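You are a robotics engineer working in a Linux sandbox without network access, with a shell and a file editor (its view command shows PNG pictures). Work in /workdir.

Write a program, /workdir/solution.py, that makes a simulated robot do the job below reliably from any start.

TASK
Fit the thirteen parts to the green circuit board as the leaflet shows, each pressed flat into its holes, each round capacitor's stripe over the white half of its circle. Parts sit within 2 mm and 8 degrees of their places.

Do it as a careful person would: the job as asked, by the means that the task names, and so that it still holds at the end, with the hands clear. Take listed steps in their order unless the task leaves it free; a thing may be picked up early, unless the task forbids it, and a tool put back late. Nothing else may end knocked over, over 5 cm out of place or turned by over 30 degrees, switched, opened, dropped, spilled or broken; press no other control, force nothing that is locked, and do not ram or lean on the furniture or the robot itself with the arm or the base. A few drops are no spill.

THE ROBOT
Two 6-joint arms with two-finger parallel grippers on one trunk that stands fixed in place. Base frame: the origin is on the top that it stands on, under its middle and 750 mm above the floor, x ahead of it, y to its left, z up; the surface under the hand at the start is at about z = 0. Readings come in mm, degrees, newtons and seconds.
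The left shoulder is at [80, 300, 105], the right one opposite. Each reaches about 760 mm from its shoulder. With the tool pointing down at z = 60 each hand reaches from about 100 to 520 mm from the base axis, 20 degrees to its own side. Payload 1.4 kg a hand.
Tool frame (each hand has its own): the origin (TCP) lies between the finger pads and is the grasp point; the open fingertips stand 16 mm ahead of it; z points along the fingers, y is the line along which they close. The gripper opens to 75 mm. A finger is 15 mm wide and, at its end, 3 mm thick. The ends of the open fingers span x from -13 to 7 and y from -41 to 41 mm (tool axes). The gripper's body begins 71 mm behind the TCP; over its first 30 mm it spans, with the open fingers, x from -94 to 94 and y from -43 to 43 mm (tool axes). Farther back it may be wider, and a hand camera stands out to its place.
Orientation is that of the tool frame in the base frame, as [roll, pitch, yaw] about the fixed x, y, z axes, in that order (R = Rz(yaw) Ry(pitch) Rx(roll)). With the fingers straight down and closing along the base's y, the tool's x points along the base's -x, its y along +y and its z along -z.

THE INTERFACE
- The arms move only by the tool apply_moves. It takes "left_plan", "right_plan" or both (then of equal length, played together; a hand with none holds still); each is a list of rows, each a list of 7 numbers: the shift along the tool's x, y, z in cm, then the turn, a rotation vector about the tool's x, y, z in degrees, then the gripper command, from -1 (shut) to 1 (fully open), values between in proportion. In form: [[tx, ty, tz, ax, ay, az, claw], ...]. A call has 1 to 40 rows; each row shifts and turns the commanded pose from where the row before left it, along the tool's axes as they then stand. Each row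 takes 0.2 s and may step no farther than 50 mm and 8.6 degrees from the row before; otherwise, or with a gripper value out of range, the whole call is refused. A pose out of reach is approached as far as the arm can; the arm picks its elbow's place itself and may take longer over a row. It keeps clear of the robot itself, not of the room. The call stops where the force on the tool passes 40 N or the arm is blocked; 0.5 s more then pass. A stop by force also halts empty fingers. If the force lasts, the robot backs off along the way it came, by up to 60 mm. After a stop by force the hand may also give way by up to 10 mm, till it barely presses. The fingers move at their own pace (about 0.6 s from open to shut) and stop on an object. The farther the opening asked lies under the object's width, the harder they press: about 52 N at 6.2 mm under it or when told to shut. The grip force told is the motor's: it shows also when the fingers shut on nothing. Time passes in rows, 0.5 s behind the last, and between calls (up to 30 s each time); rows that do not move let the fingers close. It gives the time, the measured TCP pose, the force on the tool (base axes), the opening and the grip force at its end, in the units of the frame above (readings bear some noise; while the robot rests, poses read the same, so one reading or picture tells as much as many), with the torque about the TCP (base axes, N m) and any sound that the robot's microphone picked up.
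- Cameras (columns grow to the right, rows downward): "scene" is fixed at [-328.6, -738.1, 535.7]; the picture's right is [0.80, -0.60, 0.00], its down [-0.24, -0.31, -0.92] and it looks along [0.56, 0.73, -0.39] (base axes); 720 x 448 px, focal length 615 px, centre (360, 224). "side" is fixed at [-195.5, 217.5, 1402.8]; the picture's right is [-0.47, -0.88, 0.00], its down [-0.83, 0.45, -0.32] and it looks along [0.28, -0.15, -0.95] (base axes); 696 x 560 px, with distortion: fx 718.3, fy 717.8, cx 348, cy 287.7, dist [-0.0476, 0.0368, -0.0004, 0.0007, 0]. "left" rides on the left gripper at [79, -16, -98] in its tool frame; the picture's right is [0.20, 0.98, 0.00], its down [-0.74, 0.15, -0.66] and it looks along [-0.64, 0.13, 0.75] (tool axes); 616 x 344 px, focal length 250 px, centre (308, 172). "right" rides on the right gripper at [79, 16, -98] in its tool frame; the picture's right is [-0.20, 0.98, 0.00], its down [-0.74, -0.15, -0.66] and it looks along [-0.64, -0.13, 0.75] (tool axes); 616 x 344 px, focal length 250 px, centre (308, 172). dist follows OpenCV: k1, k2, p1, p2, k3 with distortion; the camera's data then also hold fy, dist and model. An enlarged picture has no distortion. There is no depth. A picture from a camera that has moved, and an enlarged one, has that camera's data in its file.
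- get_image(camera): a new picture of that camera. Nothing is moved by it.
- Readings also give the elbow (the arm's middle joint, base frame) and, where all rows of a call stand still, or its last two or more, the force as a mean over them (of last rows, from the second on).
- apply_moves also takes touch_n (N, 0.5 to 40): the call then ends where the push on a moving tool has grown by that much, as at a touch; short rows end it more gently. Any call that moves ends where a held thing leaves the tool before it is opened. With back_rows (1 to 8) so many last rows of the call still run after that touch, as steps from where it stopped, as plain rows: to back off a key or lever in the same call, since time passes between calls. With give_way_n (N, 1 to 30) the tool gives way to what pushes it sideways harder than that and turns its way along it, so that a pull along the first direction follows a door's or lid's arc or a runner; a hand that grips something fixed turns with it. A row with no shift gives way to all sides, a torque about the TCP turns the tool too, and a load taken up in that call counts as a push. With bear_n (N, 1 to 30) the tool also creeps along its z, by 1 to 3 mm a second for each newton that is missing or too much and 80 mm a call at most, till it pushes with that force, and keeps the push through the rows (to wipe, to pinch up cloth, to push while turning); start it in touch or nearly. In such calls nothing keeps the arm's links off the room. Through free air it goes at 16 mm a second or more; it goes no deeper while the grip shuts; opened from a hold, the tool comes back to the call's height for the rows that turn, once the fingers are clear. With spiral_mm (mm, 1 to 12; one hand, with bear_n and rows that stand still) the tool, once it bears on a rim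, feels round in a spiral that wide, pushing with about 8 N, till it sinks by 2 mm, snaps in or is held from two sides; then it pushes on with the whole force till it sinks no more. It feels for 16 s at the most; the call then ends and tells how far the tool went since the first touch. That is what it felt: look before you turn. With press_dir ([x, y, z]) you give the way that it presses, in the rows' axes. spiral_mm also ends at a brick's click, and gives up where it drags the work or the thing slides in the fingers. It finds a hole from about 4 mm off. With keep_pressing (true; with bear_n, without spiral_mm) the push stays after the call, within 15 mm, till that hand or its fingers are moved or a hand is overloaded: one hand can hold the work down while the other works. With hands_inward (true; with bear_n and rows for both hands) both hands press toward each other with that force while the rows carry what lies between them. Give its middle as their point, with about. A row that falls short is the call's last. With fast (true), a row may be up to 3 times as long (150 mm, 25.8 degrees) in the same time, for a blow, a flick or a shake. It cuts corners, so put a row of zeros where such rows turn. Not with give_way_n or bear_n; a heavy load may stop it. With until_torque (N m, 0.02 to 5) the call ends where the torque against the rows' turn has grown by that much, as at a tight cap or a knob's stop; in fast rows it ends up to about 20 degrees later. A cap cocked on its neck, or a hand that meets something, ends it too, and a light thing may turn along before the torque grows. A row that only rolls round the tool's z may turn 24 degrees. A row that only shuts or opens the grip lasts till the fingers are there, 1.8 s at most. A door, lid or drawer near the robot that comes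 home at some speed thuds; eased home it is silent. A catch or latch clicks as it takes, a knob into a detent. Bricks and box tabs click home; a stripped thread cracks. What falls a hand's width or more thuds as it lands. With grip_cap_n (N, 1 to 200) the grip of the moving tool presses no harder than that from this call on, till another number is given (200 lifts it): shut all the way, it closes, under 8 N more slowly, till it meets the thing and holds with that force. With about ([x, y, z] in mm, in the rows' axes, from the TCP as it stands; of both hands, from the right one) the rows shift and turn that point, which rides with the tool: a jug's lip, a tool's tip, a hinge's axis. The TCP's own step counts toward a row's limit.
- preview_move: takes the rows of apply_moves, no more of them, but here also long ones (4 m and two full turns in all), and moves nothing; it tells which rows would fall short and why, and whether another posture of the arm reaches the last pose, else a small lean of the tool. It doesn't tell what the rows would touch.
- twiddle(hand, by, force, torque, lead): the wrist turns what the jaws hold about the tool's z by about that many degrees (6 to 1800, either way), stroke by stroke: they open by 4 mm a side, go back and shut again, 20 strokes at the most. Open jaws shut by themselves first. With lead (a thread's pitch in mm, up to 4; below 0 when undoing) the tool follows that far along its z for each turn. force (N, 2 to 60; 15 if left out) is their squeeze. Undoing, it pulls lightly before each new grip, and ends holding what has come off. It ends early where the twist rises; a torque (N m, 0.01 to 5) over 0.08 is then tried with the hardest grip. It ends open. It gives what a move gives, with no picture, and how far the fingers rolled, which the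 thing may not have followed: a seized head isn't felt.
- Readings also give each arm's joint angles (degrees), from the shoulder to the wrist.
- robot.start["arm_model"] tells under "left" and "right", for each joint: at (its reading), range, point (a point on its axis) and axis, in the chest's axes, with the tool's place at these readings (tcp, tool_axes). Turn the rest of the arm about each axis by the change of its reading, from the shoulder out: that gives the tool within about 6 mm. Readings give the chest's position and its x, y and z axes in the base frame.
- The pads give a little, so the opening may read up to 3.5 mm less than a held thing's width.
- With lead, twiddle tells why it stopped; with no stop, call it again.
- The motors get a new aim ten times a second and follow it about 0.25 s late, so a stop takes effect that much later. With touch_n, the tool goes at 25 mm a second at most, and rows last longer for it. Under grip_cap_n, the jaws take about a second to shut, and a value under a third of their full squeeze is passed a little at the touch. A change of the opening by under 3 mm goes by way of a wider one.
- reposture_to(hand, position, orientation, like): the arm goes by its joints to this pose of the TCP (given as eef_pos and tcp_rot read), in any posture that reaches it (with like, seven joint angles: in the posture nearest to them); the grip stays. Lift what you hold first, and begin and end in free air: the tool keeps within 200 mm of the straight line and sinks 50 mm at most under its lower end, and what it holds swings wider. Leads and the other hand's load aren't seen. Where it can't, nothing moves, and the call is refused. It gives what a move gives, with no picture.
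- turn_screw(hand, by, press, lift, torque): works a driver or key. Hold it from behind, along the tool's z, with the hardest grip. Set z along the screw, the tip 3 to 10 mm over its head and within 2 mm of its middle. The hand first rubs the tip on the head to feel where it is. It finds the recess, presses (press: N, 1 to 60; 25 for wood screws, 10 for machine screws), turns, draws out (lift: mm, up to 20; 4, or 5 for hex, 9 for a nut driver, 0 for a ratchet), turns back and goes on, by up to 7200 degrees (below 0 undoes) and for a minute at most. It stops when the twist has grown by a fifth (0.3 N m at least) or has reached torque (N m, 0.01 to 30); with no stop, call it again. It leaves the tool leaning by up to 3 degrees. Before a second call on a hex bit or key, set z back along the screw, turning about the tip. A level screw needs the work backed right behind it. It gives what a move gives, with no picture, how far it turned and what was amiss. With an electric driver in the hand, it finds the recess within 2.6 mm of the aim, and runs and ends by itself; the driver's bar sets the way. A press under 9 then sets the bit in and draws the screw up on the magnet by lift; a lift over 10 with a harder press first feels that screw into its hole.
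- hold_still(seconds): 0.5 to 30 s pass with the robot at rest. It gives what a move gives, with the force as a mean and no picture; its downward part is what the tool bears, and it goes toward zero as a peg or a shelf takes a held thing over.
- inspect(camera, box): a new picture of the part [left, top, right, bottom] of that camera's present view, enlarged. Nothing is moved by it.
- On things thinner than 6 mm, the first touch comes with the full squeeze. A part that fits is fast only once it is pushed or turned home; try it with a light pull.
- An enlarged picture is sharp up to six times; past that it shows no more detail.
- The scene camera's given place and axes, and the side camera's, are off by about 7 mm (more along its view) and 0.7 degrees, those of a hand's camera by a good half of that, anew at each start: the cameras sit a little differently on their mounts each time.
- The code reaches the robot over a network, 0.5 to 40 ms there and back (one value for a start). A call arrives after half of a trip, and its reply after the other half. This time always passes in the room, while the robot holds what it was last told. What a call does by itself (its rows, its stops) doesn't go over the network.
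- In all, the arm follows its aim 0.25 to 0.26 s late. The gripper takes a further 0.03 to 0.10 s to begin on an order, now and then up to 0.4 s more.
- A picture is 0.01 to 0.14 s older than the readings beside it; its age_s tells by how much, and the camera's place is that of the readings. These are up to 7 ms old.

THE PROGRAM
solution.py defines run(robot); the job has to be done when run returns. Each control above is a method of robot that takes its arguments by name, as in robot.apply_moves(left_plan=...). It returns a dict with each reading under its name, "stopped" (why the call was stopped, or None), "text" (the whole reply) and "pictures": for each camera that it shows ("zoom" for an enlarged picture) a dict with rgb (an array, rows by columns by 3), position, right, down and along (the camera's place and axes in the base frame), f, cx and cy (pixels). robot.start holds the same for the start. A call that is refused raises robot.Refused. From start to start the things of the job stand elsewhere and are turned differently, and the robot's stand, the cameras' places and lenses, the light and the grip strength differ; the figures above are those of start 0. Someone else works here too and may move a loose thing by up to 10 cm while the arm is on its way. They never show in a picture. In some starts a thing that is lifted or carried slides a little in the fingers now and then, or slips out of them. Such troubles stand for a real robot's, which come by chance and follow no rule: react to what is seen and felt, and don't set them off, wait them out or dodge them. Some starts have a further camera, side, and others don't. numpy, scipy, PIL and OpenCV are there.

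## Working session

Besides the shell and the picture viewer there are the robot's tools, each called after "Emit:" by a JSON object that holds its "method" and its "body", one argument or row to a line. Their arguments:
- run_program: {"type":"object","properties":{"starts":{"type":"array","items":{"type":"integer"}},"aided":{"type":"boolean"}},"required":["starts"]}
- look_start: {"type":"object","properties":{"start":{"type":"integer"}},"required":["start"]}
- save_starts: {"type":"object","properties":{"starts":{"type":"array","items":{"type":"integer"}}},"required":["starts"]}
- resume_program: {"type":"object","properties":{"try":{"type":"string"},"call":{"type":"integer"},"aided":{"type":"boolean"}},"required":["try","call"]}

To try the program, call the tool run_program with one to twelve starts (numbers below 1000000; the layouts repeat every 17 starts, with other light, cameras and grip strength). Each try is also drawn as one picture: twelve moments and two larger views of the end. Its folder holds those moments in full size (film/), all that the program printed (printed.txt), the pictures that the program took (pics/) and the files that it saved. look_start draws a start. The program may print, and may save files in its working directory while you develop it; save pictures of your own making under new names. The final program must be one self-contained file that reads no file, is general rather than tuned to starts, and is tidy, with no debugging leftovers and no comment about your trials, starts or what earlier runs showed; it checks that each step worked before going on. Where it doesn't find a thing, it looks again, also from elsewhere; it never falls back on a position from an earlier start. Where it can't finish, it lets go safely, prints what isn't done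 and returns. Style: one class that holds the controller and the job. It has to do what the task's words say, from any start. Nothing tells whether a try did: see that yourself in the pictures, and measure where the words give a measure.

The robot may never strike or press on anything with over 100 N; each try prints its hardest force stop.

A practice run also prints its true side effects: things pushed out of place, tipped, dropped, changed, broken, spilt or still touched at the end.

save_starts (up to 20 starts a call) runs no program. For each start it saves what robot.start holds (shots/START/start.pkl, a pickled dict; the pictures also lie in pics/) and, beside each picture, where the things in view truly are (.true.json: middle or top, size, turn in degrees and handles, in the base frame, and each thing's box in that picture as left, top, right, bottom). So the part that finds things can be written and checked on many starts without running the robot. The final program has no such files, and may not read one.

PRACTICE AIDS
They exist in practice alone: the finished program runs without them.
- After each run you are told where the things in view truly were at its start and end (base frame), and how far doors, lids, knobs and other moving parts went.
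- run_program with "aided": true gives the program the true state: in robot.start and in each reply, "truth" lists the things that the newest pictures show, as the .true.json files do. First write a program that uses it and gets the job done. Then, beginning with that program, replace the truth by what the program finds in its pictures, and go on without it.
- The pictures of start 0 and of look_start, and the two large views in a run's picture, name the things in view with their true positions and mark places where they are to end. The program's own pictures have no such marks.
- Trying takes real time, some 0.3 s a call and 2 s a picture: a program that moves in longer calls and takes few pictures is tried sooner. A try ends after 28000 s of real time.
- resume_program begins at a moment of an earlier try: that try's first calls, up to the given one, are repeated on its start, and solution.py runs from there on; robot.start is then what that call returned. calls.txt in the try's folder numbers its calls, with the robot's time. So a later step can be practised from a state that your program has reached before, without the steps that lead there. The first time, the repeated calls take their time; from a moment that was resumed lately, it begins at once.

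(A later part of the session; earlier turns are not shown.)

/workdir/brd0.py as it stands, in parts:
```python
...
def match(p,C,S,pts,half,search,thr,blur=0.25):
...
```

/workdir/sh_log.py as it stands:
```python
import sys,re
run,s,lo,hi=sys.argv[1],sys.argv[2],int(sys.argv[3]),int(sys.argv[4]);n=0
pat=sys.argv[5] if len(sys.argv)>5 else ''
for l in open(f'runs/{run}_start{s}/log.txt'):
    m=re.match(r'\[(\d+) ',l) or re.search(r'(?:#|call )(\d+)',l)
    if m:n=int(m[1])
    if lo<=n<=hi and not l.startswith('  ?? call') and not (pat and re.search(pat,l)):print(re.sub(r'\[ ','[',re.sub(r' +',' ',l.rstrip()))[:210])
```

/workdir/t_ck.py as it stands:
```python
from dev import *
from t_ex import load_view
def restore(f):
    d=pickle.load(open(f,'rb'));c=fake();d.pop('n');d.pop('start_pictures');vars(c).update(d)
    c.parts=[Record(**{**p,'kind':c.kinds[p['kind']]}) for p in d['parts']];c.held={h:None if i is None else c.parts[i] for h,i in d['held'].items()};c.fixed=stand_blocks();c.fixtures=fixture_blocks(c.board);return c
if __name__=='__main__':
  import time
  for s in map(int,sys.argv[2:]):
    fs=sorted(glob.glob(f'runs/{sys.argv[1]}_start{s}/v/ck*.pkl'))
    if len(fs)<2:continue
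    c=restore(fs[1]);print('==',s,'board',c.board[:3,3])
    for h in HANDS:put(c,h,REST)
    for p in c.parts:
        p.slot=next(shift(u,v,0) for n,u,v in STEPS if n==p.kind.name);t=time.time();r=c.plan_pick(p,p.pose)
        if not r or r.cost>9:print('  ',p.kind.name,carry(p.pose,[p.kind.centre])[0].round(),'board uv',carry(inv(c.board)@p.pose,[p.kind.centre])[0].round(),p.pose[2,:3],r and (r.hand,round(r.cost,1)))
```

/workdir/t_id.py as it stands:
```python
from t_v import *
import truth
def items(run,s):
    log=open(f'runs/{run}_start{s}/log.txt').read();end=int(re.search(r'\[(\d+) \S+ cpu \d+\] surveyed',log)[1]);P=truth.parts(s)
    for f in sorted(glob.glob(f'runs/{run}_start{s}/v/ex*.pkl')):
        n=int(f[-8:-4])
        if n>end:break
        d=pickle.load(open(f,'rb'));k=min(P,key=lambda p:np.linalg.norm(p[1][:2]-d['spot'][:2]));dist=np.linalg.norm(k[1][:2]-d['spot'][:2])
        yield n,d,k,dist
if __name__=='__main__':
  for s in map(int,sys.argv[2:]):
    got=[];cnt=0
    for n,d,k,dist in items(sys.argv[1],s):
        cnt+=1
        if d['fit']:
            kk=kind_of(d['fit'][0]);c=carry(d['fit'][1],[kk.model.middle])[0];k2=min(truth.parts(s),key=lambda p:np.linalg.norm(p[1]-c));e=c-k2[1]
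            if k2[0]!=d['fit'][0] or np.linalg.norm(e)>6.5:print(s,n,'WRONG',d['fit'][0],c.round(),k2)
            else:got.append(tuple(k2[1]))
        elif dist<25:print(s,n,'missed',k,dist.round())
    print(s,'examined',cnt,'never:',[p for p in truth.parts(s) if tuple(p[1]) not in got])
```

```bash
cd /workdir && cat src/o_survey.py src/j_bench.py
```

```text
    # ------------------------------------------------------------ finding the parts

    def scan(self, spots, count):
        """Whole pictures from above that between them show each of some spots from several places."""
        for hand in HANDS:
            self.rest(hand)
        hands, postures, eyes, worth = [], [], [], []
        for hand in (hand for hand in HANDS if not self.held[hand]):
            self.width[hand] = OPEN
            q, places = (np.concatenate(a) for a in zip(*(self.viewpoints(hand, [spot], 230, 380, (60, 90), 300)
                                                          for spot in self.rng.choice(spots, 40))))
            rays = spots - places[:, None]
            steep = ramp(-unit(rays)[..., 2], 0.6, 0.9) * ramp(np.linalg.norm(rays, axis=-1), 600, 350)
            hands += [hand] * len(q)
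            postures += list(q)
            eyes += list(places)
            worth += list(steep * self.shown(hand, self.tool_at(hand, q), spots, 6))
        need, fresh, chosen, views = np.ones(len(spots)), np.ones(len(eyes)), [], []
        for _ in range(min(count, len(eyes))):
            k = np.argmax(fresh * (worth @ need))
            need *= 1 - 0.6 * worth[k]
            fresh *= ramp(np.linalg.norm(eyes - eyes[k], axis=1), 10, 130)
            chosen.append(k)
        for hand in HANDS:
            for _ in self.tour(hand, [postures[k] for k in chosen if hands[k] == hand]):
                views.append(self.look(hand))
        return views

    def two_views(self, spot, span, hands=HANDS):
        """Close views of a spot from two sides, by the hand that gets there best."""
        for near, far in ((140, 230), (200, 340), (280, 480)):
            for hand in sorted(hands, key=lambda hand: (abs(spot[1] - SIDE[hand] * BASE_Y) - 120 * self.is_out(hand))):
                if self.held[hand]:
                    continue
                self.rest(OTHER[hand])
                self.width[hand] = OPEN
                q, eyes = self.viewpoints(hand, corners(16, 16, 10) + spot, near, far, (42, 85), 5000)
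                outlooks, views = unit(eyes - spot), []
                cost = -4 * self.unblocked(spot, eyes) - 1.5 * outlooks[:, 2]
                for _ in range(4 if len(q) > 10 else 0):
                    k = np.argmin(cost + np.abs(q - self.true_joints(hand)).max(1) / 80)
                    apart = np.degrees(np.arccos(np.clip(outlooks @ outlooks[k], -1, 1)))
                    try:
                        self.travel(hand, q[k])
                    except NoWay:
                        cost += 3 * ramp(apart, 25, 10)
                        continue
                    views.append(self.look(hand, spot, span))
                    views[-1].doubt = 0.8
                    if len(views) == 2:
                        return views
                    cost += 5 * ramp(apart, 45, 0)
        return []

    def unblocked(self, spot, eyes):
        """The share of the sight lines to a spot's surroundings that no obstacle crosses, for each eye."""
        ends = corners(9, 9, 0.0)[::2] + spot
        lines = ends[:, None] + unit(eyes[:, None] - ends)[:, :, None] * np.array([8, 16, 25, 36, 50, 75, 110.0])[:, None]
        blocks = [b for b in self.blocks() if gaps(np.r_[spot, 0.0][None], [b]) > 1]
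        return (gaps(np.concatenate([lines, 0 * lines[..., :1]], -1), blocks, 5.0) > 0).mean(1)

    def screen(self, view, without=None, fixtures=False):
        """A view with the parts, and maybe the fixtures, that may hide things in it."""
        screens = [block_screen(b, 2.5) for b in self.fixtures[:3] if fixtures]
        for part in self.parts:
            pixel, depth = project(view, carry(part.pose, [part.kind.model.middle])[0])
            if part is not without and part.block and in_picture(view, pixel, -1.3 * part.kind.model.radius * view.f / max(depth, 40)):
                screens.append((part.pose, part.kind.model.body))
        return screened(view, screens)

    def examine(self, spot, kinds, doubt=6.0):
        """Look closely at a spot; the best fit of one of some kinds of part there, or None."""
        floor = floor_heights(self.fixtures, spot)
        centre = np.r_[spot[:2], floor + 10]
        half = max(kind.model.radius for kind in kinds) + 2.5 * doubt
        views = [self.screen(view, fixtures=True) for view in self.two_views(centre, 2 * half)]
        if not views:
            return None
        maps = [cue_maps(view, centre, half) for view in views]
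        trials = [(*rough_poses(kind, maps, centre, floor, self.rng, doubt, 4000), kind) for kind in kinds]
        fits = []
        for poses, _, kind in sorted(trials, key=lambda trial: -trial[1][0])[:3]:
            fit = find_pose(kind, views, maps, poses)
            if fit and fit.score > max([15] + [0.5 * other.score for other in fits]):
                fit = improve(kind, fit, views, maps, self.rng)
                fit.kind, fit.quality = kind, fit.support + 0.2 * fit.colour
                fits.append(fit)
        return best_fit(fit for fit in fits if fit.support > 0.44 and fit.quality > 0.52 and fit.score > 55)

    def lacking(self, quality=0.0):
        """The kinds of which not all parts are found, by fits of some quality."""
        found = [part.kind.name for part in self.parts if part.quality > quality]
        return [kind for name, kind in self.kinds.items() if found.count(name) < [step[0] for step in STEPS].count(name)]

    def take_in(self, fit):
        """Note a part that was found. Of too many of one kind, the loose one that fits worst is dropped."""
        part = Record(kind=fit.kind, quality=fit.quality, slot=None, grip=None, fitted=False, sure=True)
        self.lay(part, fit.pose)
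        self.oddments = [b for b in self.oddments if not covered(b, fit.pose[:3, 3], 10)]
        wanted = any(kind is fit.kind for kind in self.lacking())
        self.parts.append(part)
        if not wanted:
            self.forget(min((p for p in self.loose() if p.kind is fit.kind), key=lambda p: p.quality))

    def loose(self):
        return [part for part in self.parts if not part.fitted and not self.holder(part)]

    def forget(self, part):
        self.parts = [other for other in self.parts if other is not part]

    def survey(self, around=None):
        """Look for the parts that are lacking, all over the bench or round a place."""
        cells = bench_cells(self.board)
        spots = cells[15:190:13, 40:-35:13].reshape(-1, 3)
        if around is not None:
            spots = spots[np.argsort(np.linalg.norm(spots - around, axis=1))[:50]]
        chart = chart_bench(self.scan(spots, 16 if around is None else 5), cells, self.fixtures + self.fixed[1:])
        if around is None:
            self.walls = back_blocks(chart)
        for part in self.loose():
            if chart.odd[footprint(part.kind, part.pose, cells, 0)].mean() < 0.25:
                self.forget(part)
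        tries = np.zeros(chart.odd.shape)
        place = self.board[:3, 3] if around is None else around
        unlikely = ramp(np.linalg.norm(cells - place, axis=-1), *((470, 520) if around is None else (110, 200)))
        for _ in range(32 if around is None else 6):
            for part in self.loose():
                chart.small &= ~footprint(part.kind, part.pose, cells, 6)
            depth = blob_depths(chart)
            merit = np.minimum(depth, 8) + 0.15 * depth - 6 * unlikely - 3 * tries
            merit[(depth < 5) | (cells[..., 0] > 515)] = -np.inf
            near = 1 - np.linalg.norm(cells - self.tool(max(HANDS, key=self.is_out))[:3, 3], axis=-1) / 120
            k = np.unravel_index(np.argmax(merit + near * (merit > 8)), merit.shape)
            if merit[k] < (2 if self.lacking() else 7) or not self.lacking(0.68):
                break
            fit = self.examine(cells[k], self.kinds.values())
            if fit:
                self.take_in(fit)
            tries += np.linalg.norm(cells - cells[k], axis=-1) < (9 if fit else 12 + depth[k])
        if around is None:
            self.walls = back_blocks(chart)
            self.oddments = [b for b in blob_blocks(chart) if not any(covered(b, part.pose[:3, 3]) for part in self.parts)]

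    def comb_board(self, around, radius):
        """Look for lacking parts on the board and its holder, where the map of the bench tells nothing."""
        spots = carry(self.board, [(u, v, 0) for u in np.linspace(-100, 100, 6) for v in (-40, 0, 40)])
        apart = np.linalg.norm((spots - around)[:, :2], axis=1)
        for spot in spots[np.argsort(apart)[:(apart < radius).sum()]]:
            fit = self.lacking() and self.examine(spot, self.lacking(), 12.0)
            if fit:
                self.take_in(fit)


# ---------------------------------------------------------------- a map of the bench

CELL = 3.0


def floor_heights(fixtures, spots):
    """The height of what lies under some spots."""
    return np.max([2 * b.half[2] * covered(b, spots) for b in fixtures], axis=0)


def fixture_blocks(board):
    """The two foam plates beside the board, its holder, and the four tabs that fix that to the bench."""
    base = board @ shift(0, 0, -board[2, 3])
    plates = [block(base @ shift(u, 0, 0), 83, 94, (0, 14)) for u in (-245, 245)]
    tabs = [block(base @ shift(u, v, 0), 13, 7, (0, 2.5)) for u, v in rectangle(109, 70)]
    return plates + [block(base, 123.5, 63.5, (0, board[2, 3]))] + tabs


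def bench_cells(board):
    """The middles of the map's cells: rows along x, columns along y."""
    x, y = np.meshgrid(np.arange(-45, 560, CELL), board[1, 3] + np.arange(-600, 600, CELL), indexing="ij")
    return np.dstack([x, y, 0 * x])


def covered(b, points, margin=0.0):
    """Which points lie over or under a block that stands upright."""
    return (np.abs((points - b.pose[:3, 3]) @ b.pose[:3, :2]) < b.half[:2] + margin).all(-1)


def block_screen(b, shrink=0.0):
    half = b.half - shrink
    points = lathe([(half[0], -half[2]), (half[0], half[2])], sides=10) if b.round else corners(*half)
    return b.pose, bundle([faces_of(points)])


def sight_weights(view, cells, screens):
    """The pixels at which a view shows the cells, and how much it counts for each."""
    pixels, depth = project(view, cells)
    rays = cells - view.camera[:3, 3]
    weight = ramp(-unit(rays)[..., 2], 0.35, 0.85) * ramp(np.linalg.norm(rays, axis=-1), 800, 350)
    shown = in_picture(view, pixels, 3) & (depth > 40) & (weight > 0)
    shown[shown] = unscreened(view, cells[shown], 3.0)
    shown[shown] = unscreened(Record(camera=view.camera, balls=view.balls[:0], screens=screens), cells[shown])
    return pixels, weight * shown


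def chart_bench(views, cells, fixtures):
    """For each cell: how surely something lies on the bench or the plate there, how pale that is, and whether it was seen."""
    on_plate = covered(fixtures[0], cells) | covered(fixtures[1], cells)
    points = cells + UP * (3 + 14 * on_plate[..., None])
    screens = [block_screen(b) for b in fixtures]
    odd, pale, total = np.zeros((3, *on_plate.shape))
    for view in views:
        pixels, weight = sight_weights(view, points, screens)
        slopes = np.sqrt(sum((cv2.Sobel(tones(view), cv2.CV_32F, *d, scale=0.125) ** 2).sum(-1) for d in ((1, 0), (0, 1))))
        rough, shade = sample(cv2.blur(slopes, (3, 3)), pixels), sample(tones(view), pixels)
        light, tint = shade[..., 0], shade[..., 1:] / shade[..., :1]
        for floor in (on_plate, ~on_plate):
            usual = floor & (weight > 0) & (cells[..., 0] < 380) & (rough < 0.02)
            if usual.sum() > 150:
                change, level = tint - np.median(tint[usual], axis=0), light / np.median(light[usual])
                cream = ramp(level, 1.05, 1.15) * ramp(change[..., 1], 0.015, 0.035) * ramp(change[..., 1], 0.14, 0.1)
                signs = ramp(np.linalg.norm(change, axis=-1), 0.04, 0.08), ramp(rough / light, 0.02, 0.04), ramp(level, 0.72, 0.6)
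                odd += weight * floor * np.maximum.reduce([*signs, cream])
                pale += weight * floor * cream
                total += weight * floor
    odd = cv2.GaussianBlur((odd + 0.02) / (total + 0.02), (0, 0), 0.7)
    seen = total > 0.03
    core = (cv2.blur(ramp(odd, 0.4, 0.7) * (seen | (cells[..., 0] > 385)), (21, 21)) > 0.96).astype(np.uint8)
    large, fringe = (cv2.dilate(core, np.ones((size, size))) > 0 for size in (21, 25))
    _, patches, sizes, _ = cv2.connectedComponentsWithStats((odd <= 0.5).astype(np.uint8), connectivity=4)
    solid = (odd > 0.5) | (sizes[patches, cv2.CC_STAT_AREA] < 170)
    return Record(cells=cells, odd=odd, pale=pale / (total + 0.02), large=large, fringe=fringe, small=solid & seen & ~fringe)


def wall_blocks(x, y, leaning):
    """What stands on the bench from x on: a card that leans back, or low things with such a card behind them."""
    card = block(shift(x + 110 * (not leaning), 0, 0) @ turn(0, 18, 0), (0, 300), y, (0, 300))
    return [card] if leaning else [card, block(shift(x, 0, 0), (0, 300), y, (0, 106))]


def back_blocks(chart):
    """Blocks over the large things at the back of the bench, with the ragged bits that hang on to them."""
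    x, y = chart.cells[:, 0, 0], chart.cells[0, :, 1]
    ragged = (blob_depths(chart) > 2) & ((x > 410) & (x < 520))[:, None]
    _, patches = cv2.connectedComponents(cv2.dilate((ragged | chart.fringe).astype(np.uint8), np.ones((5, 5))))
    ragged &= np.isin(patches, patches[chart.large]) & (cv2.dilate(chart.large.astype(np.uint8), np.ones((51, 61))) > 0)
    taken = (chart.large | ragged | (x > 540)[:, None]) & (x > 360)[:, None]
    front = np.argmax(taken, axis=0)
    behind = np.minimum(front + np.arange(2, 10)[:, None], len(x) - 1)
    leaning = cv2.blur(np.take_along_axis(chart.pale, behind, 0), (15, 1)).mean(0) > 0.25
    leaning = cv2.morphologyEx(leaning[None].astype(np.uint8), cv2.MORPH_CLOSE, np.ones((1, 41)))[0] > 0
    blocks, first = [], 0
    for k in range(1, len(y) + 1):
        if k == len(y) or leaning[k] != leaning[first] or np.ptp(front[first:k + 1]) > 2 + (k - first < 10) * 12:
            ends = y[first] - (CELL if first else 1000), y[k - 1] + (CELL if k < len(y) else 1000)
            blocks += wall_blocks(x[front[first:k].min()] + CELL, ends, leaning[first])
            first = k
    return blocks


def blob_depths(chart):
    """How deep each cell lies inside a small thing."""
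    return CELL * (cv2.distanceTransform(chart.small.astype(np.uint8), cv2.DIST_L2, 5) - 0.5)


def blob_blocks(chart):
    """Blocks over the small things on a chart."""
    blocks = []
    cores = (blob_depths(chart) > 8) & (chart.cells[..., 0] < 510)
    for outline in cv2.findContours(cores.astype(np.uint8), cv2.RETR_EXTERNAL, cv2.CHAIN_APPROX_SIMPLE)[0]:
        middle, sides, angle = cv2.minAreaRect(outline[:, 0, ::-1])
        frame = shift(chart.cells[0, 0] + CELL * np.r_[middle, 0]) @ turn(0, 0, angle)
        blocks.append(block(frame, *(CELL * np.array(sides) / 2 + 7), (0, 30)))
    return blocks


def footprint(kind, P, cells, margin):
    """Which cells lie under a part, or within a margin of that."""
    outline = (carry(P, np.r_[kind.body, kind.tips])[:, :2] - cells[0, 0, :2]) / CELL
    mask = np.zeros(cells.shape[:2], np.uint8)
    cv2.fillConvexPoly(mask, cv2.convexHull(np.round(outline[:, ::-1]).astype(np.int32)), 1)
    return cv2.dilate(mask, np.ones((3, 3)), iterations=round(margin / CELL)) > 0
```

```bash
cd /workdir && export OMP_NUM_THREADS=1 && ls runs/027_start61 && cat runs/027_start61/printed.txt | tail -5; ls runs/027_start61/*.txt runs/027_start61/*.json; grep -h "MEASURED small\|MEASURED large" runs/027_start*/log.txt | awk '{print $2, $NF}' | tr -d ']' | awk '{a[$1]=a[$1]" "$2} END{for(k in a)print k,a[k]}'
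```

```text
calls.txt
film
film.png
log.txt
moves.pkl
pics
printed.txt
solution.py
v
All parts are fitted.
runs/027_start61/calls.txt
runs/027_start61/log.txt
runs/027_start61/printed.txt
small  1.11 0.03 0.11 1.57 -0.14 -0.14 -0.32 -0.82  0.56 -1.05 -0.21 -0.47  -0.82 -1.56 -1.11 -0.73 0.21 0.55 0.26 0.27 1.82 -0.07 0.77 0.71 2.87 -0.38 0.95 2.28 0.83 -0.15 -1.03 1.25 -0.03 -1.53 0.47 -0.24 0.05  0.62  -0.14 -1.62  0.85 0.21 0.13 -0.13 -0.27 0.43 -0.16 0.09 -0.01  -0.45 -0.32  0.21 -0.67 2.39 -7.91 -5.32 -1.92 -0.76 -7.59 -7.31  -1.88 1.07 1.36 -0.85 1.14 1.57 -0.28 0.81 0.87 0.07 -0.09
large  -1.87 -1.61 1.23 0.81 0.73 0.93 -0.19  0.57 1.05 0.11 0.09 -0.35 0.35  -4.86 -4.46 -1.25 -1.47 -0.49 0.03 0.28 -0.91 -0.64ls: cannot access 'runs/027_start61/*.json': No such file or directory
```

```bash
cd /workdir && export OMP_NUM_THREADS=1 && python3 sh_log.py 027 61 895 975 'land|trail' | cut -c1-170 | head -60
```

```text
[895 1203s cpu 84] done choke
[895 1203s cpu 84] ========= small capacitor
 plan left cost 2.4 at [163. 109. 6.] up [-0.06 -1. 0.01] tip [0.2 3.8 4.5] lean 1 open 27
[895 1203s cpu 84] pick
 #898 fit [-0.97 -0.41 0.49 -0.87 -0.64 0.02] sup 0.75 col 0.52 len 161 swell -1.0
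 grasp opening 11.3 of 12.6 force 60
 #903 fit [-0.7 0.44 -0.1 5.09 -0.31 0.26] sup 0.82 col 0.59 len 112 swell -0.5
[903 1214s cpu 85] hand_over left cost 3.3 taken tip [-2.8 0.8 16.1] z [-0.33 0.09 -0.94]
 #906 fit [-0.02 0.39 -0.07 0.94 -0.28 0.08] sup 0.77 col 0.35 len 113 swell -0.5
 #910 fit [-1.11 1.63 0.82 -0.19 -0.15 0.44] sup 0.85 col 0.15 len 87 swell -0.5
 #912 fit [-1.13 1.38 1.07 -0.16 -0.17 0.31] sup 0.84 col 0.18 len 85 swell -0.5
 grasp opening 11.0 of 12.6 force 60
 #921 fit [0.22 -0.67 0.25 0.98 1.64 1.95] sup 0.77 col 0.24 len 97 swell -0.3
[921 1236s cpu 85] present right
 #927 fit [0.04 -0.61 -0.08 -0.48 -0.3 -1.62] sup 0.75 col 0.20 len 97 swell 0.2
 roll #930 [-0.05 -0.03 0.84] sup 0.70 col 0.45 slides [-0. 0. -2.13 0.41]
 PRESENTED turn [0.06 0.4 9.05]
[930 1252s cpu 87] insert right tip [-2.3 0.3 15.3] z [-0.34 0.13 -0.93]
 #935 fit [0.02 -0.51 -0.05 0.44 0.58 1.91] sup 0.71 col 0.53 len 98 swell -0.9
 #937 fit [0.01 -0.56 -0.05 -0.03 0.09 0.48] sup 0.67 col 0.57 len 98 swell -1.3
 lookouts 54 [0.83 0.77 0.77]
 #940 fit [0.04 -0.56 -0.03 1.07 0.03 3.26] sup 0.67 col 0.60 len 98 swell -1.3
 #941 fit [1.72 0.59 0.33 -6.93 1.4 4.5 ] sup 0.65 col 0.31 len 102 swell -0.9
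 across depth -1.81 side 0.12 turn [0.29 0.96 -0. ]
 #950 fit [0.01 -0.3 -0. 1.21 0.17 3.46] sup 0.70 col 0.48 len 98 swell -1.8
 #951 fit [0.12 -0.12 0.14 -6.98 1.92 3.89] sup 0.67 col 0.08 len 97 swell -1.5
 across depth -0.06 side 0.13 turn [-0.15 0.12 -0. ]
 line_up calls 10 miss 0.38 way 3.8 bias [0. -0.18 -0.47 0.16 -0. 0.08]
 !! call 953 heard snap
 press 5.0 kin [0.29 0.63 0.11 -0.23 -0.35 -0.2 ] F [1.7, 3.2, 7.7]
 press 14.0 kin [-0.32 0.24 -0.02 -0.16 -0.15 -0.17] F [0.9, 1.7, 16.7]
[957 1287s cpu 88] measure
 roll #966 [0.01 -0. -0.12] sup 0.61 col 0.31 slides [-0.09 -0.01 0.08 -0.03]
 MEASURED small capacitor [0.26 -0.13 -0.12 -0.34 -0.03 -7.91]
[966 1298s cpu 88] measure
 roll #972 [0.01 -0.01 -0.13] sup 0.61 col 0.23 slides [0.01 -0.15 0.06 0.13]
 MEASURED small capacitor [0.05 0.07 0. 0.41 0.21 -5.32]
[972 1302s cpu 89] done small capacitor
[972 1302s cpu 89] ========= small capacitor
 plan left cost 5.9 at [59. 95. 4.] up [-0.06 -1. -0.01] tip [0.1 1.5 -0.8] lean 21 open 27
[972 1302s cpu 90] pick
 #975 fit [-3.09 -0.01 0.47 -0.99 0.41 0.63] sup 0.75 col 0.55 len 152 swell 0.4
 grasp opening 11.0 of 12.6 force 60
```

```bash
cd /workdir && export OMP_NUM_THREADS=1 && python3 sh_log.py 027 54 330 500 'land|trail|fit |board|preview' | cut -c1-170 | head -70
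```

```text
[334 399s cpu 39] examine [323. -19. 5.] terminal [322. -21. 6.] up [-1. -0.04 -0.01] sup 0.67 col 0.96 score 147 lead 42.5
[334 399s cpu 39] drag left cost 9.1 from [324. -21. 6.] step [-17. 10. 0.] dip 9.0 lean 5
 dragged to [311. -17. 6.]
[351 428s cpu 39] examine [311. -17. 6.] terminal [322. -20. 5.] up [-1. -0.03 -0.02] sup 0.67 col 0.94 score 148 lead 30.9
[351 428s cpu 40] drag right cost 9.1 from [324. -21. 5.] step [-17. 10. 0.] dip 9.0 lean 11
 dragged to [310. -12. 5.]
[370 457s cpu 41] examine [310. -12. 5.] terminal [321. -20. 5.] up [-1. -0.03 -0.01] sup 0.65 col 0.88 score 146 lead 37.9
[370 457s cpu 41] drag left cost 9.0 from [323. -20. 5.] step [-17. 10. 0.] dip 9.0 lean 3
 dragged to [305. -10. 5.]
[389 488s cpu 43] examine [305. -10. 5.] terminal [322. -19. 5.] up [-1. -0.02 -0.01] sup 0.68 col 0.85 score 153 lead 42.1
[389 488s cpu 44] drag right cost 9.0 from [324. -20. 5.] step [-20. -0. 0.] dip 0.0 lean 3
 dragged to [305. -22. 5.]
[409 522s cpu 46] examine [305. -22. 5.] terminal [301. -19. 5.] up [-1. -0.03 -0.01] sup 0.68 col 0.94 score 149 lead 59.0
[409 522s cpu 46] drag right cost 8.4 from [303. -19. 5.] step [-20. -0. 0.] dip 0.0 lean 3
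 dragged to [285. -21. 5.]
[427 545s cpu 46] examine [285. -21. 5.] terminal [280. -20. 5.] up [-1. 0.01 0. ] sup 0.67 col 0.83 score 148 lead 43.1
[427 545s cpu 47] drag left cost 6.8 from [282. -20. 5.] step [-99. 17. 0.] dip 0.0 lean 2
 dragged to [185. -1. 5.]
[451 586s cpu 49] examine [185. -1. 5.] nothing 2
[451 586s cpu 49] survey [185.32 -1.37 5.32]
[470 614s cpu 50] scanned 5
[476 619s cpu 51] examine [201. -18. 0.] terminal [201. -20. 4.] up [-1. 0.04 0.04] sup 0.64 col 0.94 score 121 lead 26.7
[476 619s cpu 51] surveyed, lacking [] oddments 4
 plan right cost 15.8 at [202. -18. 4.] up [-1. 0.04 0.04] tip [-3.1 0. 15. ] lean 32 open 23
[476 619s cpu 52] pick
 grasp opening 14.8 of 16.0 force 53
[486 634s cpu 52] put_down right
[499 648s cpu 53] examine [114. -109. 7.] terminal [115. -115. 6.] up [-1. 0.02 -0.01] sup 0.68 col 0.90 score 155 lead 51.2
 plan left cost 4.4 at [114. -113. 6.] up [-1. 0.02 -0.01] tip [4. -0. 1.5] lean 1 open 30
[499 648s cpu 54] pick
```

```bash
cd /workdir && export OMP_NUM_THREADS=1 && python3 sh_log.py 027 57 547 680 'land|trail|fit |board|preview' | cut -c1-170 | head -24; echo ...;  python3 sh_log.py 027 57 962 1260 'land|fit |board' | cut -c1-190 | head -90
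```

```text
[547 671s cpu 71] done varistor
[547 671s cpu 71] ========= film capacitor
[547 671s cpu 72] drag right cost 7.9 from [29. 70. 5.] step [80. 0. 0.] dip 9.0 lean 14
 dragged to [62. 68. 5.]
[567 702s cpu 72] examine [62. 68. 5.] film capacitor [30. 70. 4.] up [1. 0.01 -0. ] sup 0.75 col 0.98 score 235 lead 23.9
[567 702s cpu 73] drag right cost 8.2 from [30. 68. 4.] step [79. 14. 0.] dip 9.0 lean 54
 dragged to [107. 81. 4.]
[590 742s cpu 73] examine [107. 81. 4.] nothing 2
[590 742s cpu 73] survey [106.86 81.36 4.19]
[610 772s cpu 74] scanned 5
[618 784s cpu 76] examine [27. 70. 0.] film capacitor [31. 71. 6.] up [-1. -0. -0.] sup 0.72 col 0.98 score 225 lead 32.8
[618 784s cpu 76] surveyed, lacking [] oddments 3
[618 784s cpu 76] drag right cost 7.3 from [30. 69. 6.] step [-61. 51. 0.] dip 0.0 lean 31
 dragged to [-32. 121. 6.]
[644 830s cpu 76] examine [-32. 121. 6.] film capacitor [-24. 100. 5.] up [-1. -0. -0.01] sup 0.75 col 0.98 score 261 lead 30.7
 plan left cost 3.8 at [-25. 98. 5.] up [-1. -0. -0.01] tip [1.8 0. 8.2] lean 29 open 40
[644 830s cpu 77] pick
 grasp opening 24.8 of 26.0 force 57
[654 844s cpu 77] hand_over left cost 2.1 taken tip [-0. -2. 9.3] z [0. 0.17 -0.98]
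 TROUBLE Trouble the right fingers did not get to their place @ ['advance', 'bring', 'bring', 'hand_over', 'hand_over', 'dock', 'dock']
[667 862s cpu 79] hand_over left cost 2.1 taken tip [-0. -2. 9.3] z [0. 0.17 -0.98]
 TROUBLE Trouble the right fingers did not get to their place @ ['advance', 'bring', 'bring', 'hand_over', 'hand_over', 'dock', 'dock']
...
 roll #962 [-0. 0. -0.] sup 0.77 col 0.40 slides [-0.01 0.05 0.01 -0.05]
 MEASURED small capacitor [-0.02 -0.01 0.11 -0.19 0.07 0.47]
[962 1281s cpu 106] done small capacitor
[962 1281s cpu 106] ========= small capacitor
[962 1281s cpu 106] drag right cost 7.8 from [111. -229. 6.] step [17. 99. 0.] dip 9.0 lean 19
 trail call 968 right [0.05 -1.2 -1.9 3.02 -0.53 -0.17] q [27.93 -7.87 141.52 64.96 82.82 20.63]
 trail call 969 right [-0.62 -0.62 1.07 4.49 -0.19 -1.09] q [32.93 -4.43 140.25 65.53 80.39 25.23]
 dragged to [100. -215. 6.]
[977 1299s cpu 106] examine [100. -215. 6.] small capacitor [105. -226. 6.] up [0.81 -0.59 -0.01] sup 0.64 col 0.60 score 132 lead 32.8
[977 1299s cpu 107] drag right cost 10.0 from [106. -224. 6.] step [45. 78. 0.] dip 9.0 lean 21
 !! call 979 apply_moves stopped: stopped in row 13 (right hand): the arm was blocked (arm near the robot's body); the commanded pose is now the measured one | time_s: 1302.5 ; left_eef_pos:
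 TROUBLE NoWay the right arm was stopped @ ['advance', 'take', 'take', 'drag', 'drag', 'approach', 'travel', 'run_along']
[982 1307s cpu 107] drag right cost 9.8 from [106. -224. 6.] step [45. 54. 0.] dip 9.0 lean 26
 ?? preview 983 right hand would fall short: row 9 (row 9: the arm would meet the robot's body; short by 8.0 mm and 3.0 degrees; another posture of the arm reaches the last pose) of 11
 TROUBLE NoWay no free way for the right arm @ ['advance', 'take', 'take', 'drag', 'drag', 'approach', 'travel']
[983 1307s cpu 107] drag right cost 13.0 from [106. -224. 6.] step [66. 24. 0.] dip 9.0 lean 18
 ?? preview 984 right hand would fall short: row 6 (row 6: the arm would meet the robot's body; short by 16.0 mm and 5.0 degrees; another posture of the arm reaches the last pose) of 8
 TROUBLE NoWay no free way for the right arm @ ['advance', 'take', 'take', 'drag', 'drag', 'approach', 'travel']
[984 1307s cpu 108] drag right cost 10.6 from [106. -224. 6.] step [17. 99. 0.] dip 9.0 lean 6
 ?? preview 985 right hand would fall short: row 6 (row 6: the arm would meet the robot's body; short by 17.0 mm and 3.0 degrees; no clear posture reaches the last pose from here) of 8
 TROUBLE NoWay no free way for the right arm @ ['advance', 'take', 'take', 'drag', 'drag', 'approach', 'travel']
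[985 1307s cpu 108] drag right cost 11.3 from [106. -224. 6.] step [35. -20. 0.] dip 0.0 lean 18
 ?? preview 986 right hand would fall short: row 5, 6, 7 (row 5: the arm would meet the robot's body; short by 7.0 mm and 4.0 degrees; no clear posture reaches the last pose from here) of 9
 ?? preview 987 right hand would fall short: row 7, 8 (row 7: the arm would meet the robot's body; short by 11.0 mm and 4.0 degrees; no clear posture reaches the last pose from here) of 10
 ?? preview 988 right hand would fall short: row 3, 4, 5, 6, 7, 9 (row 3: the arm would meet the robot's body; short by 14.0 mm and 5.0 degrees; no clear posture reaches the last pose fr of 
 TROUBLE NoWay no free way for the right arm @ ['advance', 'take', 'take', 'drag', 'drag', 'approach', 'travel']
[988 1307s cpu 109] drag right cost 14.1 from [106. -224. 6.] step [-18. 98. 0.] dip 9.0 lean 19
 ?? preview 989 right hand would fall short: row 13 (row 13: the arm would meet the robot's body; short by 12.0 mm and 5.0 degrees; another posture of the arm reaches the last pose) of 15
 TROUBLE NoWay no free way for the right arm @ ['advance', 'take', 'take', 'drag', 'drag', 'approach', 'travel']
[989 1307s cpu 109] drag left cost 8.5 from [106. -224. 6.] step [-0. 100. 0.] dip 9.0 lean 24
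 ?? preview 992 left hand would fall short: row 24 (row 24: the arm would meet the robot's body; short by 7.0 mm and 0.0 degrees; another posture of the arm reaches the last pose) of 26
 TROUBLE NoWay no free way for the left arm @ ['advance', 'take', 'take', 'drag', 'drag', 'approach', 'travel']
[992 1313s cpu 110] drag right cost 14.9 from [106. -224. 6.] step [45. 78. 0.] dip 9.0 lean 25
 TROUBLE Trouble the right arm fell short @ ['advance', 'take', 'take', 'drag', 'drag', 'dock', 'dock', 'glide', 'glide', 'follow', 'follow']
[997 1321s cpu 111] drag left cost 10.5 from [106. -224. 6.] step [-34. 94. 0.] dip 0.0 lean 37
 TROUBLE Trouble the left fingers did not get to their place @ ['advance', 'take', 'take', 'drag', 'drag', 'dock', 'dock']
[1005 1340s cpu 112] drag right cost 15.6 from [106. -224. 6.] step [-34. 94. 0.] dip 9.0 lean 25
 trail call 1014 right [-0.16 -1.93 -1.75 3.31 0.28 -0.02] q [37.97 1.3 136.57 67.51 84.56 16.47]
 dragged to [94. -196. 6.]
[1025 1369s cpu 113] examine [94. -196. 6.] nothing 2
[1025 1369s cpu 113] survey [94.5 -196.29 6.26]
 trail call 1035 left [-1.07 0.41 2.97 0. -0.47 -0.2 ] q [82.15 24.28 58.77 70.15 76.44 57.84]
[1045 1400s cpu 115] scanned 5
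[1051 1409s cpu 116] examine [123. -236. 0.] small capacitor [118. -241. 6.] up [-0.82 0.57 -0.01] sup 0.73 col 0.73 score 193 lead 59.4
[1057 1416s cpu 117] examine [174. -245. 0.] nothing 2
[1063 1421s cpu 119] examine [171. -287. 0.] nothing 2
[1070 1429s cpu 120] examine [174. -266. 0.] nothing 2
[1070 1429s cpu 120] surveyed, lacking [] oddments 3
[1070 1429s cpu 121] drag right cost 13.2 from [120. -239. 5.] step [20. 4. 0.] dip 9.0 lean 19
 trail call 1075 right [-0.66 -1.65 -1.78 3.21 -0.87 -1.01] q [23.15 -6.87 140.93 65.11 83.83 16.08]
 trail call 1076 right [0.02 -0.91 0.48 3.67 -0.38 0.21] q [21.94 -3.82 139.5 65.37 84.92 15.22]
 trail call 1077 right [0.01 -0.5 0.96 3.44 1.39 0.32] q [21.94 -1.16 137.92 65.04 84.68 14.5 ]
 dragged to [130. -242. 5.]
[1086 1448s cpu 121] examine [130. -242. 5.] small capacitor [120. -241. 5.] up [-0.56 0.83 0.01] sup 0.68 col 0.74 score 175 lead 47.4
[1086 1448s cpu 121] drag right cost 11.0 from [121. -239. 5.] step [17. 99. 0.] dip 9.0 lean 15
 trail call 1091 right [-0.5 -1.41 -2.02 3.37 0.57 -0.94] q [28.49 -9.57 141.37 64.57 87.2 18.21]
 trail call 1092 right [-0.48 -0.73 1.06 5.16 -0.15 -0.97] q [33.22 -5.87 140.15 65.62 84.54 22.72]
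 dragged to [108. -226. 5.]
[1101 1468s cpu 122] examine [108. -226. 5.] small capacitor [112. -235. 6.] up [-0.82 -0.57 0.01] sup 0.67 col 0.65 score 159 lead 41.6
[1101 1468s cpu 123] drag left cost 10.7 from [114. -233. 6.] step [40. 69. 0.] dip 9.0 lean 48
 ?? preview 1104 left hand would fall short: row 29 (row 29: the arm would meet the robot's body; short by 8.0 mm and 1.0 degrees; another posture of the arm reaches the last pose) of 31
 TROUBLE NoWay no free way for the left arm @ ['advance', 'take', 'take', 'drag', 'drag', 'approach', 'travel']
[1104 1474s cpu 124] FAILED small capacitor
[1104 1474s cpu 124] ========= small capacitor
[1104 1474s cpu 124] drag left cost 8.3 from [114. -233. 6.] step [17. 99. 0.] dip 9.0 lean 19
 ?? preview 1105 left hand would fall short: row 27 (row 27: the arm would meet the other arm; short by 20.0 mm and 1.0 degrees; no clear posture reaches the last pose from here) of 29
 TROUBLE NoWay no free way for the left arm @ ['advance', 'take', 'take', 'drag', 'drag', 'approach', 'travel']
[1105 1474s cpu 124] drag left cost 10.3 from [114. -233. 6.] step [34. 94. 0.] dip 9.0 lean 40
 ?? preview 1106 left hand would fall short: row 30, 31, 32, 34 (row 30: the arm would meet the other arm; short by 4.0 mm and 0.0 degrees; no clear posture reaches the last pose from her of
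 ?? preview 1107 left hand would fall short: row 30 (row 30: the arm would meet the other arm; short by 4.0 mm and 1.0 degrees; no clear posture reaches the last pose from here) of 30
 TROUBLE NoWay no free way for the left arm @ ['advance', 'take', 'take', 'drag', 'drag', 'approach', 'travel']
[1107 1474s cpu 126] drag right cost 9.4 from [114. -233. 6.] step [17. 99. 0.] dip 9.0 lean 36
 TROUBLE Trouble the right arm fell short @ ['advance', 'take', 'take', 'drag', 'drag', 'dock', 'dock', 'glide', 'glide', 'follow', 'follow']
[1113 1486s cpu 127] drag right cost 12.1 from [114. -233. 6.] step [61. 35. 0.] dip 9.0 lean 17
 trail call 1118 right [0.3 -1.27 -1.83 2.81 0.81 0.66] q [45.19 -10.68 141.16 66.2 97.06 39.95]
 trail call 1119 right [0.58 -0.58 1.04 4.23 0.05 0.19] q [43.6 -5.94 138.96 66.77 97.7 37.68]
 dragged to [119. -236. 6.]
[1127 1502s cpu 127] examine [119. -236. 6.] small capacitor [114. -236. 5.] up [-0.97 -0.22 -0.01] sup 0.71 col 0.60 score 178 lead 61.6
[1127 1502s cpu 127] drag right cost 9.5 from [115. -234. 5.] step [17. 99. 0.] dip 9.0 lean 24
 trail call 1135 right [-0.6 -1.84 -1.87 3.75 -0.56 0.08] q [37.17 1.3 136.21 67.67 86.49 7.85]
 dragged to [131. -137. 5.]
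[1149 1534s cpu 129] examine [131. -137. 5.] nothing 2
[1149 1534s cpu 129] survey [131.06 -136.8 5.39]
[1168 1566s cpu 130] scanned 5
[1174 1574s cpu 132] examine [141. -257. 0.] small capacitor [139. -260. 6.] up [-0.67 -0.74 0. ] sup 0.72 col 0.72 score 197 lead 58.4
[1174 1574s cpu 132] surveyed, lacking [] oddments 3
[1174 1574s cpu 133] drag right cost 9.1 from [141. -258. 6.] step [4. -20. 0.] dip 0.0 lean 22
 dragged to [143. -277. 6.]
[1190 1596s cpu 133] examine [143. -277. 6.] small capacitor [143. -275. 6.] up [-0.55 -0.83 -0. ] sup 0.73 col 0.66 score 194 lead 65.4
 plan left cost 22.3 at [145. -275. 6.] up [-0.55 -0.83 -0. ] tip [-0. -0. 21.8] lean 33 open 20
```

```bash
cd /workdir && export OMP_NUM_THREADS=1 && cat > t_dg.py <<'E'
import re,glob,sys
import numpy as np
for f in sorted(sum((glob.glob(f'runs/{r}_start*/log.txt') for r in sys.argv[1:]),[])):
    cur=None
    for l in open(f):
        m=re.match(r'\[(\d+) .*\] drag (\w+) cost (\S+) from \[(.*?)\] step \[(.*?)\] dip (\S+) lean (\S+)',l)
        if m:cur=[m[1],m[2],m[3],np.array(m[4].split(),float),np.array(m[5].split(),float),m[6],m[7],None,0];continue
        if not cur:continue
        if 'TROUBLE' in l and cur[7] is None:cur=None;continue
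        m=re.search(r'dragged to \[(.*?)\]',l)
        if m:cur[7]=np.array(m[1].split(),float)
        m=re.search(r'examine \[.*?\] (\D+) \[(.*?)\] up',l)
        if 'examine' in l:cur[8]+=1
        if m:
            p=np.array(m[2].split(),float);print(f[5:16],cur[0],cur[1][0],'dip',cur[5],m[1][:8],'from',cur[3][:2],'step',cur[4][:2],'tool',(cur[7]-cur[3])[:2],'true',(p-cur[3])[:2],'ex',cur[8]);cur=None
E
python3 t_dg.py 027
```

```text
027_start51 585 r dip 0.0 film cap from [ 98. 154.] step [-17. -47.] tool [-15. -42.] true [-15. -46.] ex 1
027_start54 280 l dip 9.0 terminal from [325. -21.] step [-17.  10.] tool [-17.   9.] true [-3.  0.] ex 1
027_start54 298 l dip 9.0 terminal from [324. -21.] step [-17.  10.] tool [-11.   3.] true [-1.  0.] ex 1
027_start54 315 r dip 9.0 terminal from [325. -21.] step [-28.  10.] tool [-2.  2.] true [-3.  0.] ex 1
027_start54 334 l dip 9.0 terminal from [324. -21.] step [-17.  10.] tool [-13.   4.] true [-2.  1.] ex 1
027_start54 351 r dip 9.0 terminal from [324. -21.] step [-17.  10.] tool [-14.   9.] true [-3.  1.] ex 1
027_start54 370 l dip 9.0 terminal from [323. -20.] step [-17.  10.] tool [-18.  10.] true [-1.  1.] ex 1
027_start54 389 r dip 0.0 terminal from [324. -20.] step [-20.  -0.] tool [-19.  -2.] true [-23.   1.] ex 1
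027_start54 409 r dip 0.0 terminal from [303. -19.] step [-20.  -0.] tool [-18.  -2.] true [-23.  -1.] ex 1
027_start54 427 l dip 0.0 terminal from [282. -20.] step [-99.  17.] tool [-97.  19.] true [-81.   0.] ex 2
027_start56 900 l dip 9.0 choke from [201. 181.] step [-31. -51.] tool [-5.  0.] true [2. 2.] ex 1
027_start56 915 l dip 9.0 choke from [203. 181.] step [-36. -60.] tool [-4. -3.] true [-1.  0.] ex 1
027_start56 930 l dip 9.0 choke from [202. 179.] step [-31. -51.] tool [-4. -1.] true [-2.  3.] ex 1
027_start57 547 r dip 9.0 film cap from [29. 70.] step [80.  0.] tool [33. -2.] true [1. 0.] ex 1
027_start57 567 r dip 9.0 film cap from [30. 68.] step [79. 14.] tool [77. 13.] true [1. 3.] ex 2
027_start57 618 r dip 0.0 film cap from [30. 69.] step [-61.  51.] tool [-62.  52.] true [-54.  31.] ex 1
027_start57 962 r dip 9.0 small ca from [ 111. -229.] step [17. 99.] tool [-11.  14.] true [-6.  3.] ex 1
027_start57 1005 r dip 9.0 small ca from [ 106. -224.] step [-34.  94.] tool [-12.  28.] true [ 12. -17.] ex 2
027_start57 1070 r dip 9.0 small ca from [ 120. -239.] step [20.  4.] tool [10. -3.] true [ 0. -2.] ex 1
027_start57 1086 r dip 9.0 small ca from [ 121. -239.] step [17. 99.] tool [-13.  13.] true [-9.  4.] ex 1
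027_start57 1113 r dip 9.0 small ca from [ 114. -233.] step [61. 35.] tool [ 5. -3.] true [ 0. -3.] ex 1
027_start57 1127 r dip 9.0 small ca from [ 115. -234.] step [17. 99.] tool [16. 97.] true [ 24. -26.] ex 2
027_start57 1174 r dip 0.0 small ca from [ 141. -258.] step [  4. -20.] tool [  2. -19.] true [  2. -17.] ex 1
027_start57 1193 r dip 0.0 small ca from [ 145. -275.] step [-4. 20.] tool [-9. 19.] true [-5.  9.] ex 1
027_start57 1692 r dip 9.0 black he from [ 127. -395.] step [ 31. -84.] tool [ 30. -85.] true [-4. -3.] ex 2
027_start57 1748 r dip 9.0 black he from [ 125. -397.] step [ 28. -75.] tool [ 0. -1.] true [-1. -1.] ex 1
027_start57 1763 r dip 9.0 black he from [ 126. -397.] step [-17. -99.] tool [-18. -97.] true [-3. -1.] ex 2
027_start57 1812 r dip 0.0 black he from [ 125. -397.] step [-34. -94.] tool [-34. -93.] true [-44. -40.] ex 2
027_start57 1856 r dip 9.0 black he from [  84. -438.] step [-69. -58.] tool [-69. -56.] true [-4.  1.] ex 2
027_start57 1899 r dip 0.0 black he from [  82. -437.] step [-51. -61.] tool [-51. -58.] true [-50. -77.] ex 1
027_start58 555 l dip 9.0 varistor from [ 37. 163.] step [ 61. -52.] tool [3. 2.] true [ 2. -2.] ex 1
027_start58 569 l dip 0.0 varistor from [ 37. 162.] step [ 77. -46.] tool [ 78. -44.] true [54. -5.] ex 2
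027_start58 624 l dip 0.0 varistor from [ 88. 156.] step [-25. -43.] tool [-25. -36.] true [-22. -39.] ex 1
027_start59 522 l dip 9.0 varistor from [361. 369.] step [20.  4.] tool [2. 1.] true [3. 3.] ex 1
027_start59 548 l dip 0.0 varistor from [363. 370.] step [15. 89.] tool [12. 88.] true [27. 62.] ex 1
027_start59 1586 l dip 0.0 black he from [143. 205.] step [-34. -94.] tool [-35. -93.] true [  7. -81.] ex 2
027_start61 488 l dip 0.0 varistor from [372. 297.] step [ -4. -20.] tool [ -5. -19.] true [  2. -27.] ex 1
027_start61 506 l dip 0.0 varistor from [374. 273.] step [ -0. -20.] tool [  1. -19.] true [  2. -19.] ex 1
027_start61 524 l dip 0.0 varistor from [375. 257.] step [-7. 19.] tool [-6. 18.] true [-4. 22.] ex 1
027_start62 1226 l dip 9.0 silver h from [370. 284.] step [ 10. -28.] tool [  9. -26.] true [2. 1.] ex 53
```

```bash
cd /workdir && export OMP_NUM_THREADS=1 && python3 sh_log.py 027 62 1226 1810 'land|fit |board|trail|preview' | cut -c1-150 | awk '{ if ($0 ~ /nothing/) {printf "%s%s ", $6,$7} else print }' | head -40
```

```text
 roll #1226 [0. -0. -0.] sup 0.65 col 0.05 slides [0.03 0.01 0.03 -0.01]
 MEASURED large capacitor [-0.03 -0.11 -0.01 0.07 0.02 -0.91]
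[1226 1607s cpu 149] done large capacitor
[1226 1607s cpu 149] ========= silver heat sink
[1226 1607s cpu 149] drag left cost 8.6 from [370. 284. 10.] step [10. -28. 0.] dip 9.0 lean 18
 dragged to [379. 258. 10.]
[379.258. [1242 1627s cpu 150] survey [378.86 258.09 10.39]
[1259 1654s cpu 151] scanned 5
[444.294. [435.345. [459.252. [369.276. [444.294. [450.216. [1307 1719s cpu 167] surveyed, lacking ['silver heat sink'] oddments 6
[318.232. [318.192. [1319 1730s cpu 169] survey None
[1373 1793s cpu 173] scanned 16
[321.-336. [339.-351.  !! call 1390 apply_moves stopped: stopped in row 13 (left hand): the force on the tool passed its limit at 40 N (the readings are from after the stop
[456.273. [369.276. [453.288. [474.228. [480.-18. [432.-18. [180.330. [249.300. [180.351. [180.372. [189.-189. [444.222. [372.-345. [432.-18. [462.-21. [369.276. [453.321. [453.288. [450.240. [474.228. [192.-192. [339.-351. [450.-336. [183.-135. [186.300. [189.-39. [369.-192. [180.351. [180.372. [246.300. [1612 2115s cpu 231] surveyed, lacking ['silver heat sink'] oddments 6
[1612 2115s cpu 231] survey None
[1665 2170s cpu 232] scanned 16
[474.54. [462.96. [465.123. [231.384. [234.420. [213.357. [330.-357. [360.-357. [183.-162. [186.-186. [189.297. [1750 2276s cpu 254] examine [354. 285. 0.] silver heat sink [372. 285. 10.] up [-0.48 0.88 -0.01] sup 0.53 col 0.04 score 143 lead 29.8
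[492.15. [474.54. [510.330. [513.201. [231.384. [462.96. [1798 2350s cpu 264] surveyed, lacking [] oddments 5
 plan left cost 8.9 at [370. 284. 10.] up [-0.48 0.88 -0.01] tip [0. 4.7 13.5] lean 35 open 43
[1798 2350s cpu 264] pick
 grasp opening 34.7 of 36.0 force 51
[1806 2361s cpu 265] hand_over left cost 3.1 taken tip [2.3 -0. 16.4] z [-0.34 0. -0.94]
```

```bash
cd /workdir && export OMP_NUM_THREADS=1 && cat t_e2.py; grep -n "369. 276\|354. 285\|silver heat sink \[" runs/027_start62/log.txt | cut -c1-200; grep -A3 "call 1390" runs/027_start62/log.txt | cut -c1-420
```

```text
from t_id import *
from t_ck import restore
import time
def load_ex(run,s,n):
    d=pickle.load(open(f'runs/{run}_start{s}/v/ex{n:04d}.pkl','rb'));d['views']=[load_view(x) for x in d['views']];return d
def all_fits(d,names=None,doubt=6.,top=3):
    kinds=[kind_of(k) for k in (names or d['kinds'])];floor=d['floor'];centre=np.r_[d['spot'][:2],floor+10];views=d['views'];rng=np.random.default_rng(0)
    half=max(k.model.radius for k in kinds)+2.5*doubt;maps=[cue_maps(v,centre,half) for v in views]
    trials=sorted([(*rough_poses(k,maps,centre,floor,rng,doubt,4000),k) for k in kinds],key=lambda t:-t[1][0])
    return [(k,sc[0],find_pose(k,views,maps,p)) for p,sc,k in trials[:top]]
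if __name__=='__main__':
  ims=[]
  for a in sys.argv[2:]:
    s,n=map(int,a.split(':'));d=load_ex(sys.argv[1],s,n);r=all_fits(d)
    print(a,[(k.name,round(sc),f and (round(f.support,2),round(f.colour,2),round(f.score),round(f.length))) for k,sc,f in r])
    k,sc,f=max([x for x in r if x[2]],key=lambda x:x[2].score)
    for v,sl in zip(d['views'],f.slides):
        im=overlay(k.model,f.pose,v,sl,S=230,pad=1.5,draw=False);cv2.putText(im,a,(3,14),0,.45,(0,255,255),1);ims.append(im)
    ims.append(overlay(k.model,f.pose,v,sl,S=230,pad=1.5))
  mont(ims,'tmp/a.png',6)
8:[234 282s cpu 26] examine [372. 276.   0.] silver heat sink [372. 285.  10.] up [-0.49  0.87  0.  ] sup 0.61 col 0.14 score 205 lead 35.4
17:[292 346s cpu 44] examine [288. -18.   0.] silver heat sink [283. -19.  13.] up [-0.   -0.81  0.58] sup 0.58 col 0.14 score 207 lead 110.9
500:[1290 1697s cpu 162] examine [369. 276.   0.] nothing 2
512:[1405 1835s cpu 184] examine [369. 276.   0.] nothing 2
526:[1513 1979s cpu 206] examine [369. 276.   0.] nothing 2
555:[1750 2276s cpu 254] examine [354. 285.   0.] silver heat sink [372. 285.  10.] up [-0.48  0.88 -0.01] sup 0.53 col 0.04 score 143 lead 29.8
602:   MEASURED silver heat sink [-0.07  0.43 -0.15  0.43  0.26  0.47]
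694:   MEASURED silver heat sink [-0.17  0.16  0.03  0.23  0.15  0.14]
  !! call 1390 apply_moves stopped: stopped in row 13 (left hand): the force on the tool passed its limit at 40 N (the readings are from after the stop); the commanded pose is now the measured one | time_s: 1815.7 ; left_eef_pos: [479.5, 316.1, 167.3] ; left_tcp_rot: [-146.8, 11.5, -124.8] ; left_wrist_force: [0.4, 0.0, -1.6] ; left_torque: [-0.01, -0.07, 0.05] ; left_gripper_width: 74.5 ; left_gripper_force: 0.0 ; l
[1399 1828s cpu 180] examine [456. 273.   0.] nothing 2
[1405 1835s cpu 184] examine [369. 276.   0.] nothing 2
[1411 1842s cpu 185] examine [453. 288.   0.] nothing 2
```

```bash
cd /workdir && export OMP_NUM_THREADS=1 && python3 t_e2.py 027 62:234 62:1290 62:1405 62:1513 62:1750 62:1242
```

```text
62:234 [('silver heat sink', 198, (np.float64(0.54), np.float64(0.12), 151, 684)), ('transformer', 94, (np.float64(0.16), np.float64(0.1), -115, 760)), ('black heat sink', 65, (np.float64(0.11), np.float64(0.14), -116, 582))]
62:1290 [('silver heat sink', 105, (np.float64(0.45), np.float64(0.09), 82, 685)), ('transformer', 102, (np.float64(0.2), np.float64(0.13), -68, 641)), ('large capacitor', 79, (np.float64(0.27), np.float64(-0.04), -51, 479))]
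62:1405 [('transformer', 150, (np.float64(0.2), np.float64(0.15), -67, 746)), ('silver heat sink', 104, (np.float64(0.24), np.float64(0.09), -72, 787)), ('film capacitor', 59, (np.float64(0.43), np.float64(0.15), 32, 265))]
62:1513 [('silver heat sink', 170, (np.float64(0.49), np.float64(0.05), 115, 793)), ('transformer', 104, (np.float64(0.21), np.float64(0.01), -112, 737)), ('film capacitor', 63, (np.float64(0.36), np.float64(0.05), 3, 262))]
62:1750 [('silver heat sink', 211, (np.float64(0.41), np.float64(0.12), 68, 741)), ('film capacitor', 76, (np.float64(0.46), np.float64(-0.01), 26, 262)), ('large capacitor', 70, (np.float64(0.42), np.float64(-0.15), 6, 574))]
62:1242 [('silver heat sink', 57, (np.float64(0.17), np.float64(0.15), -86, 551))]
```

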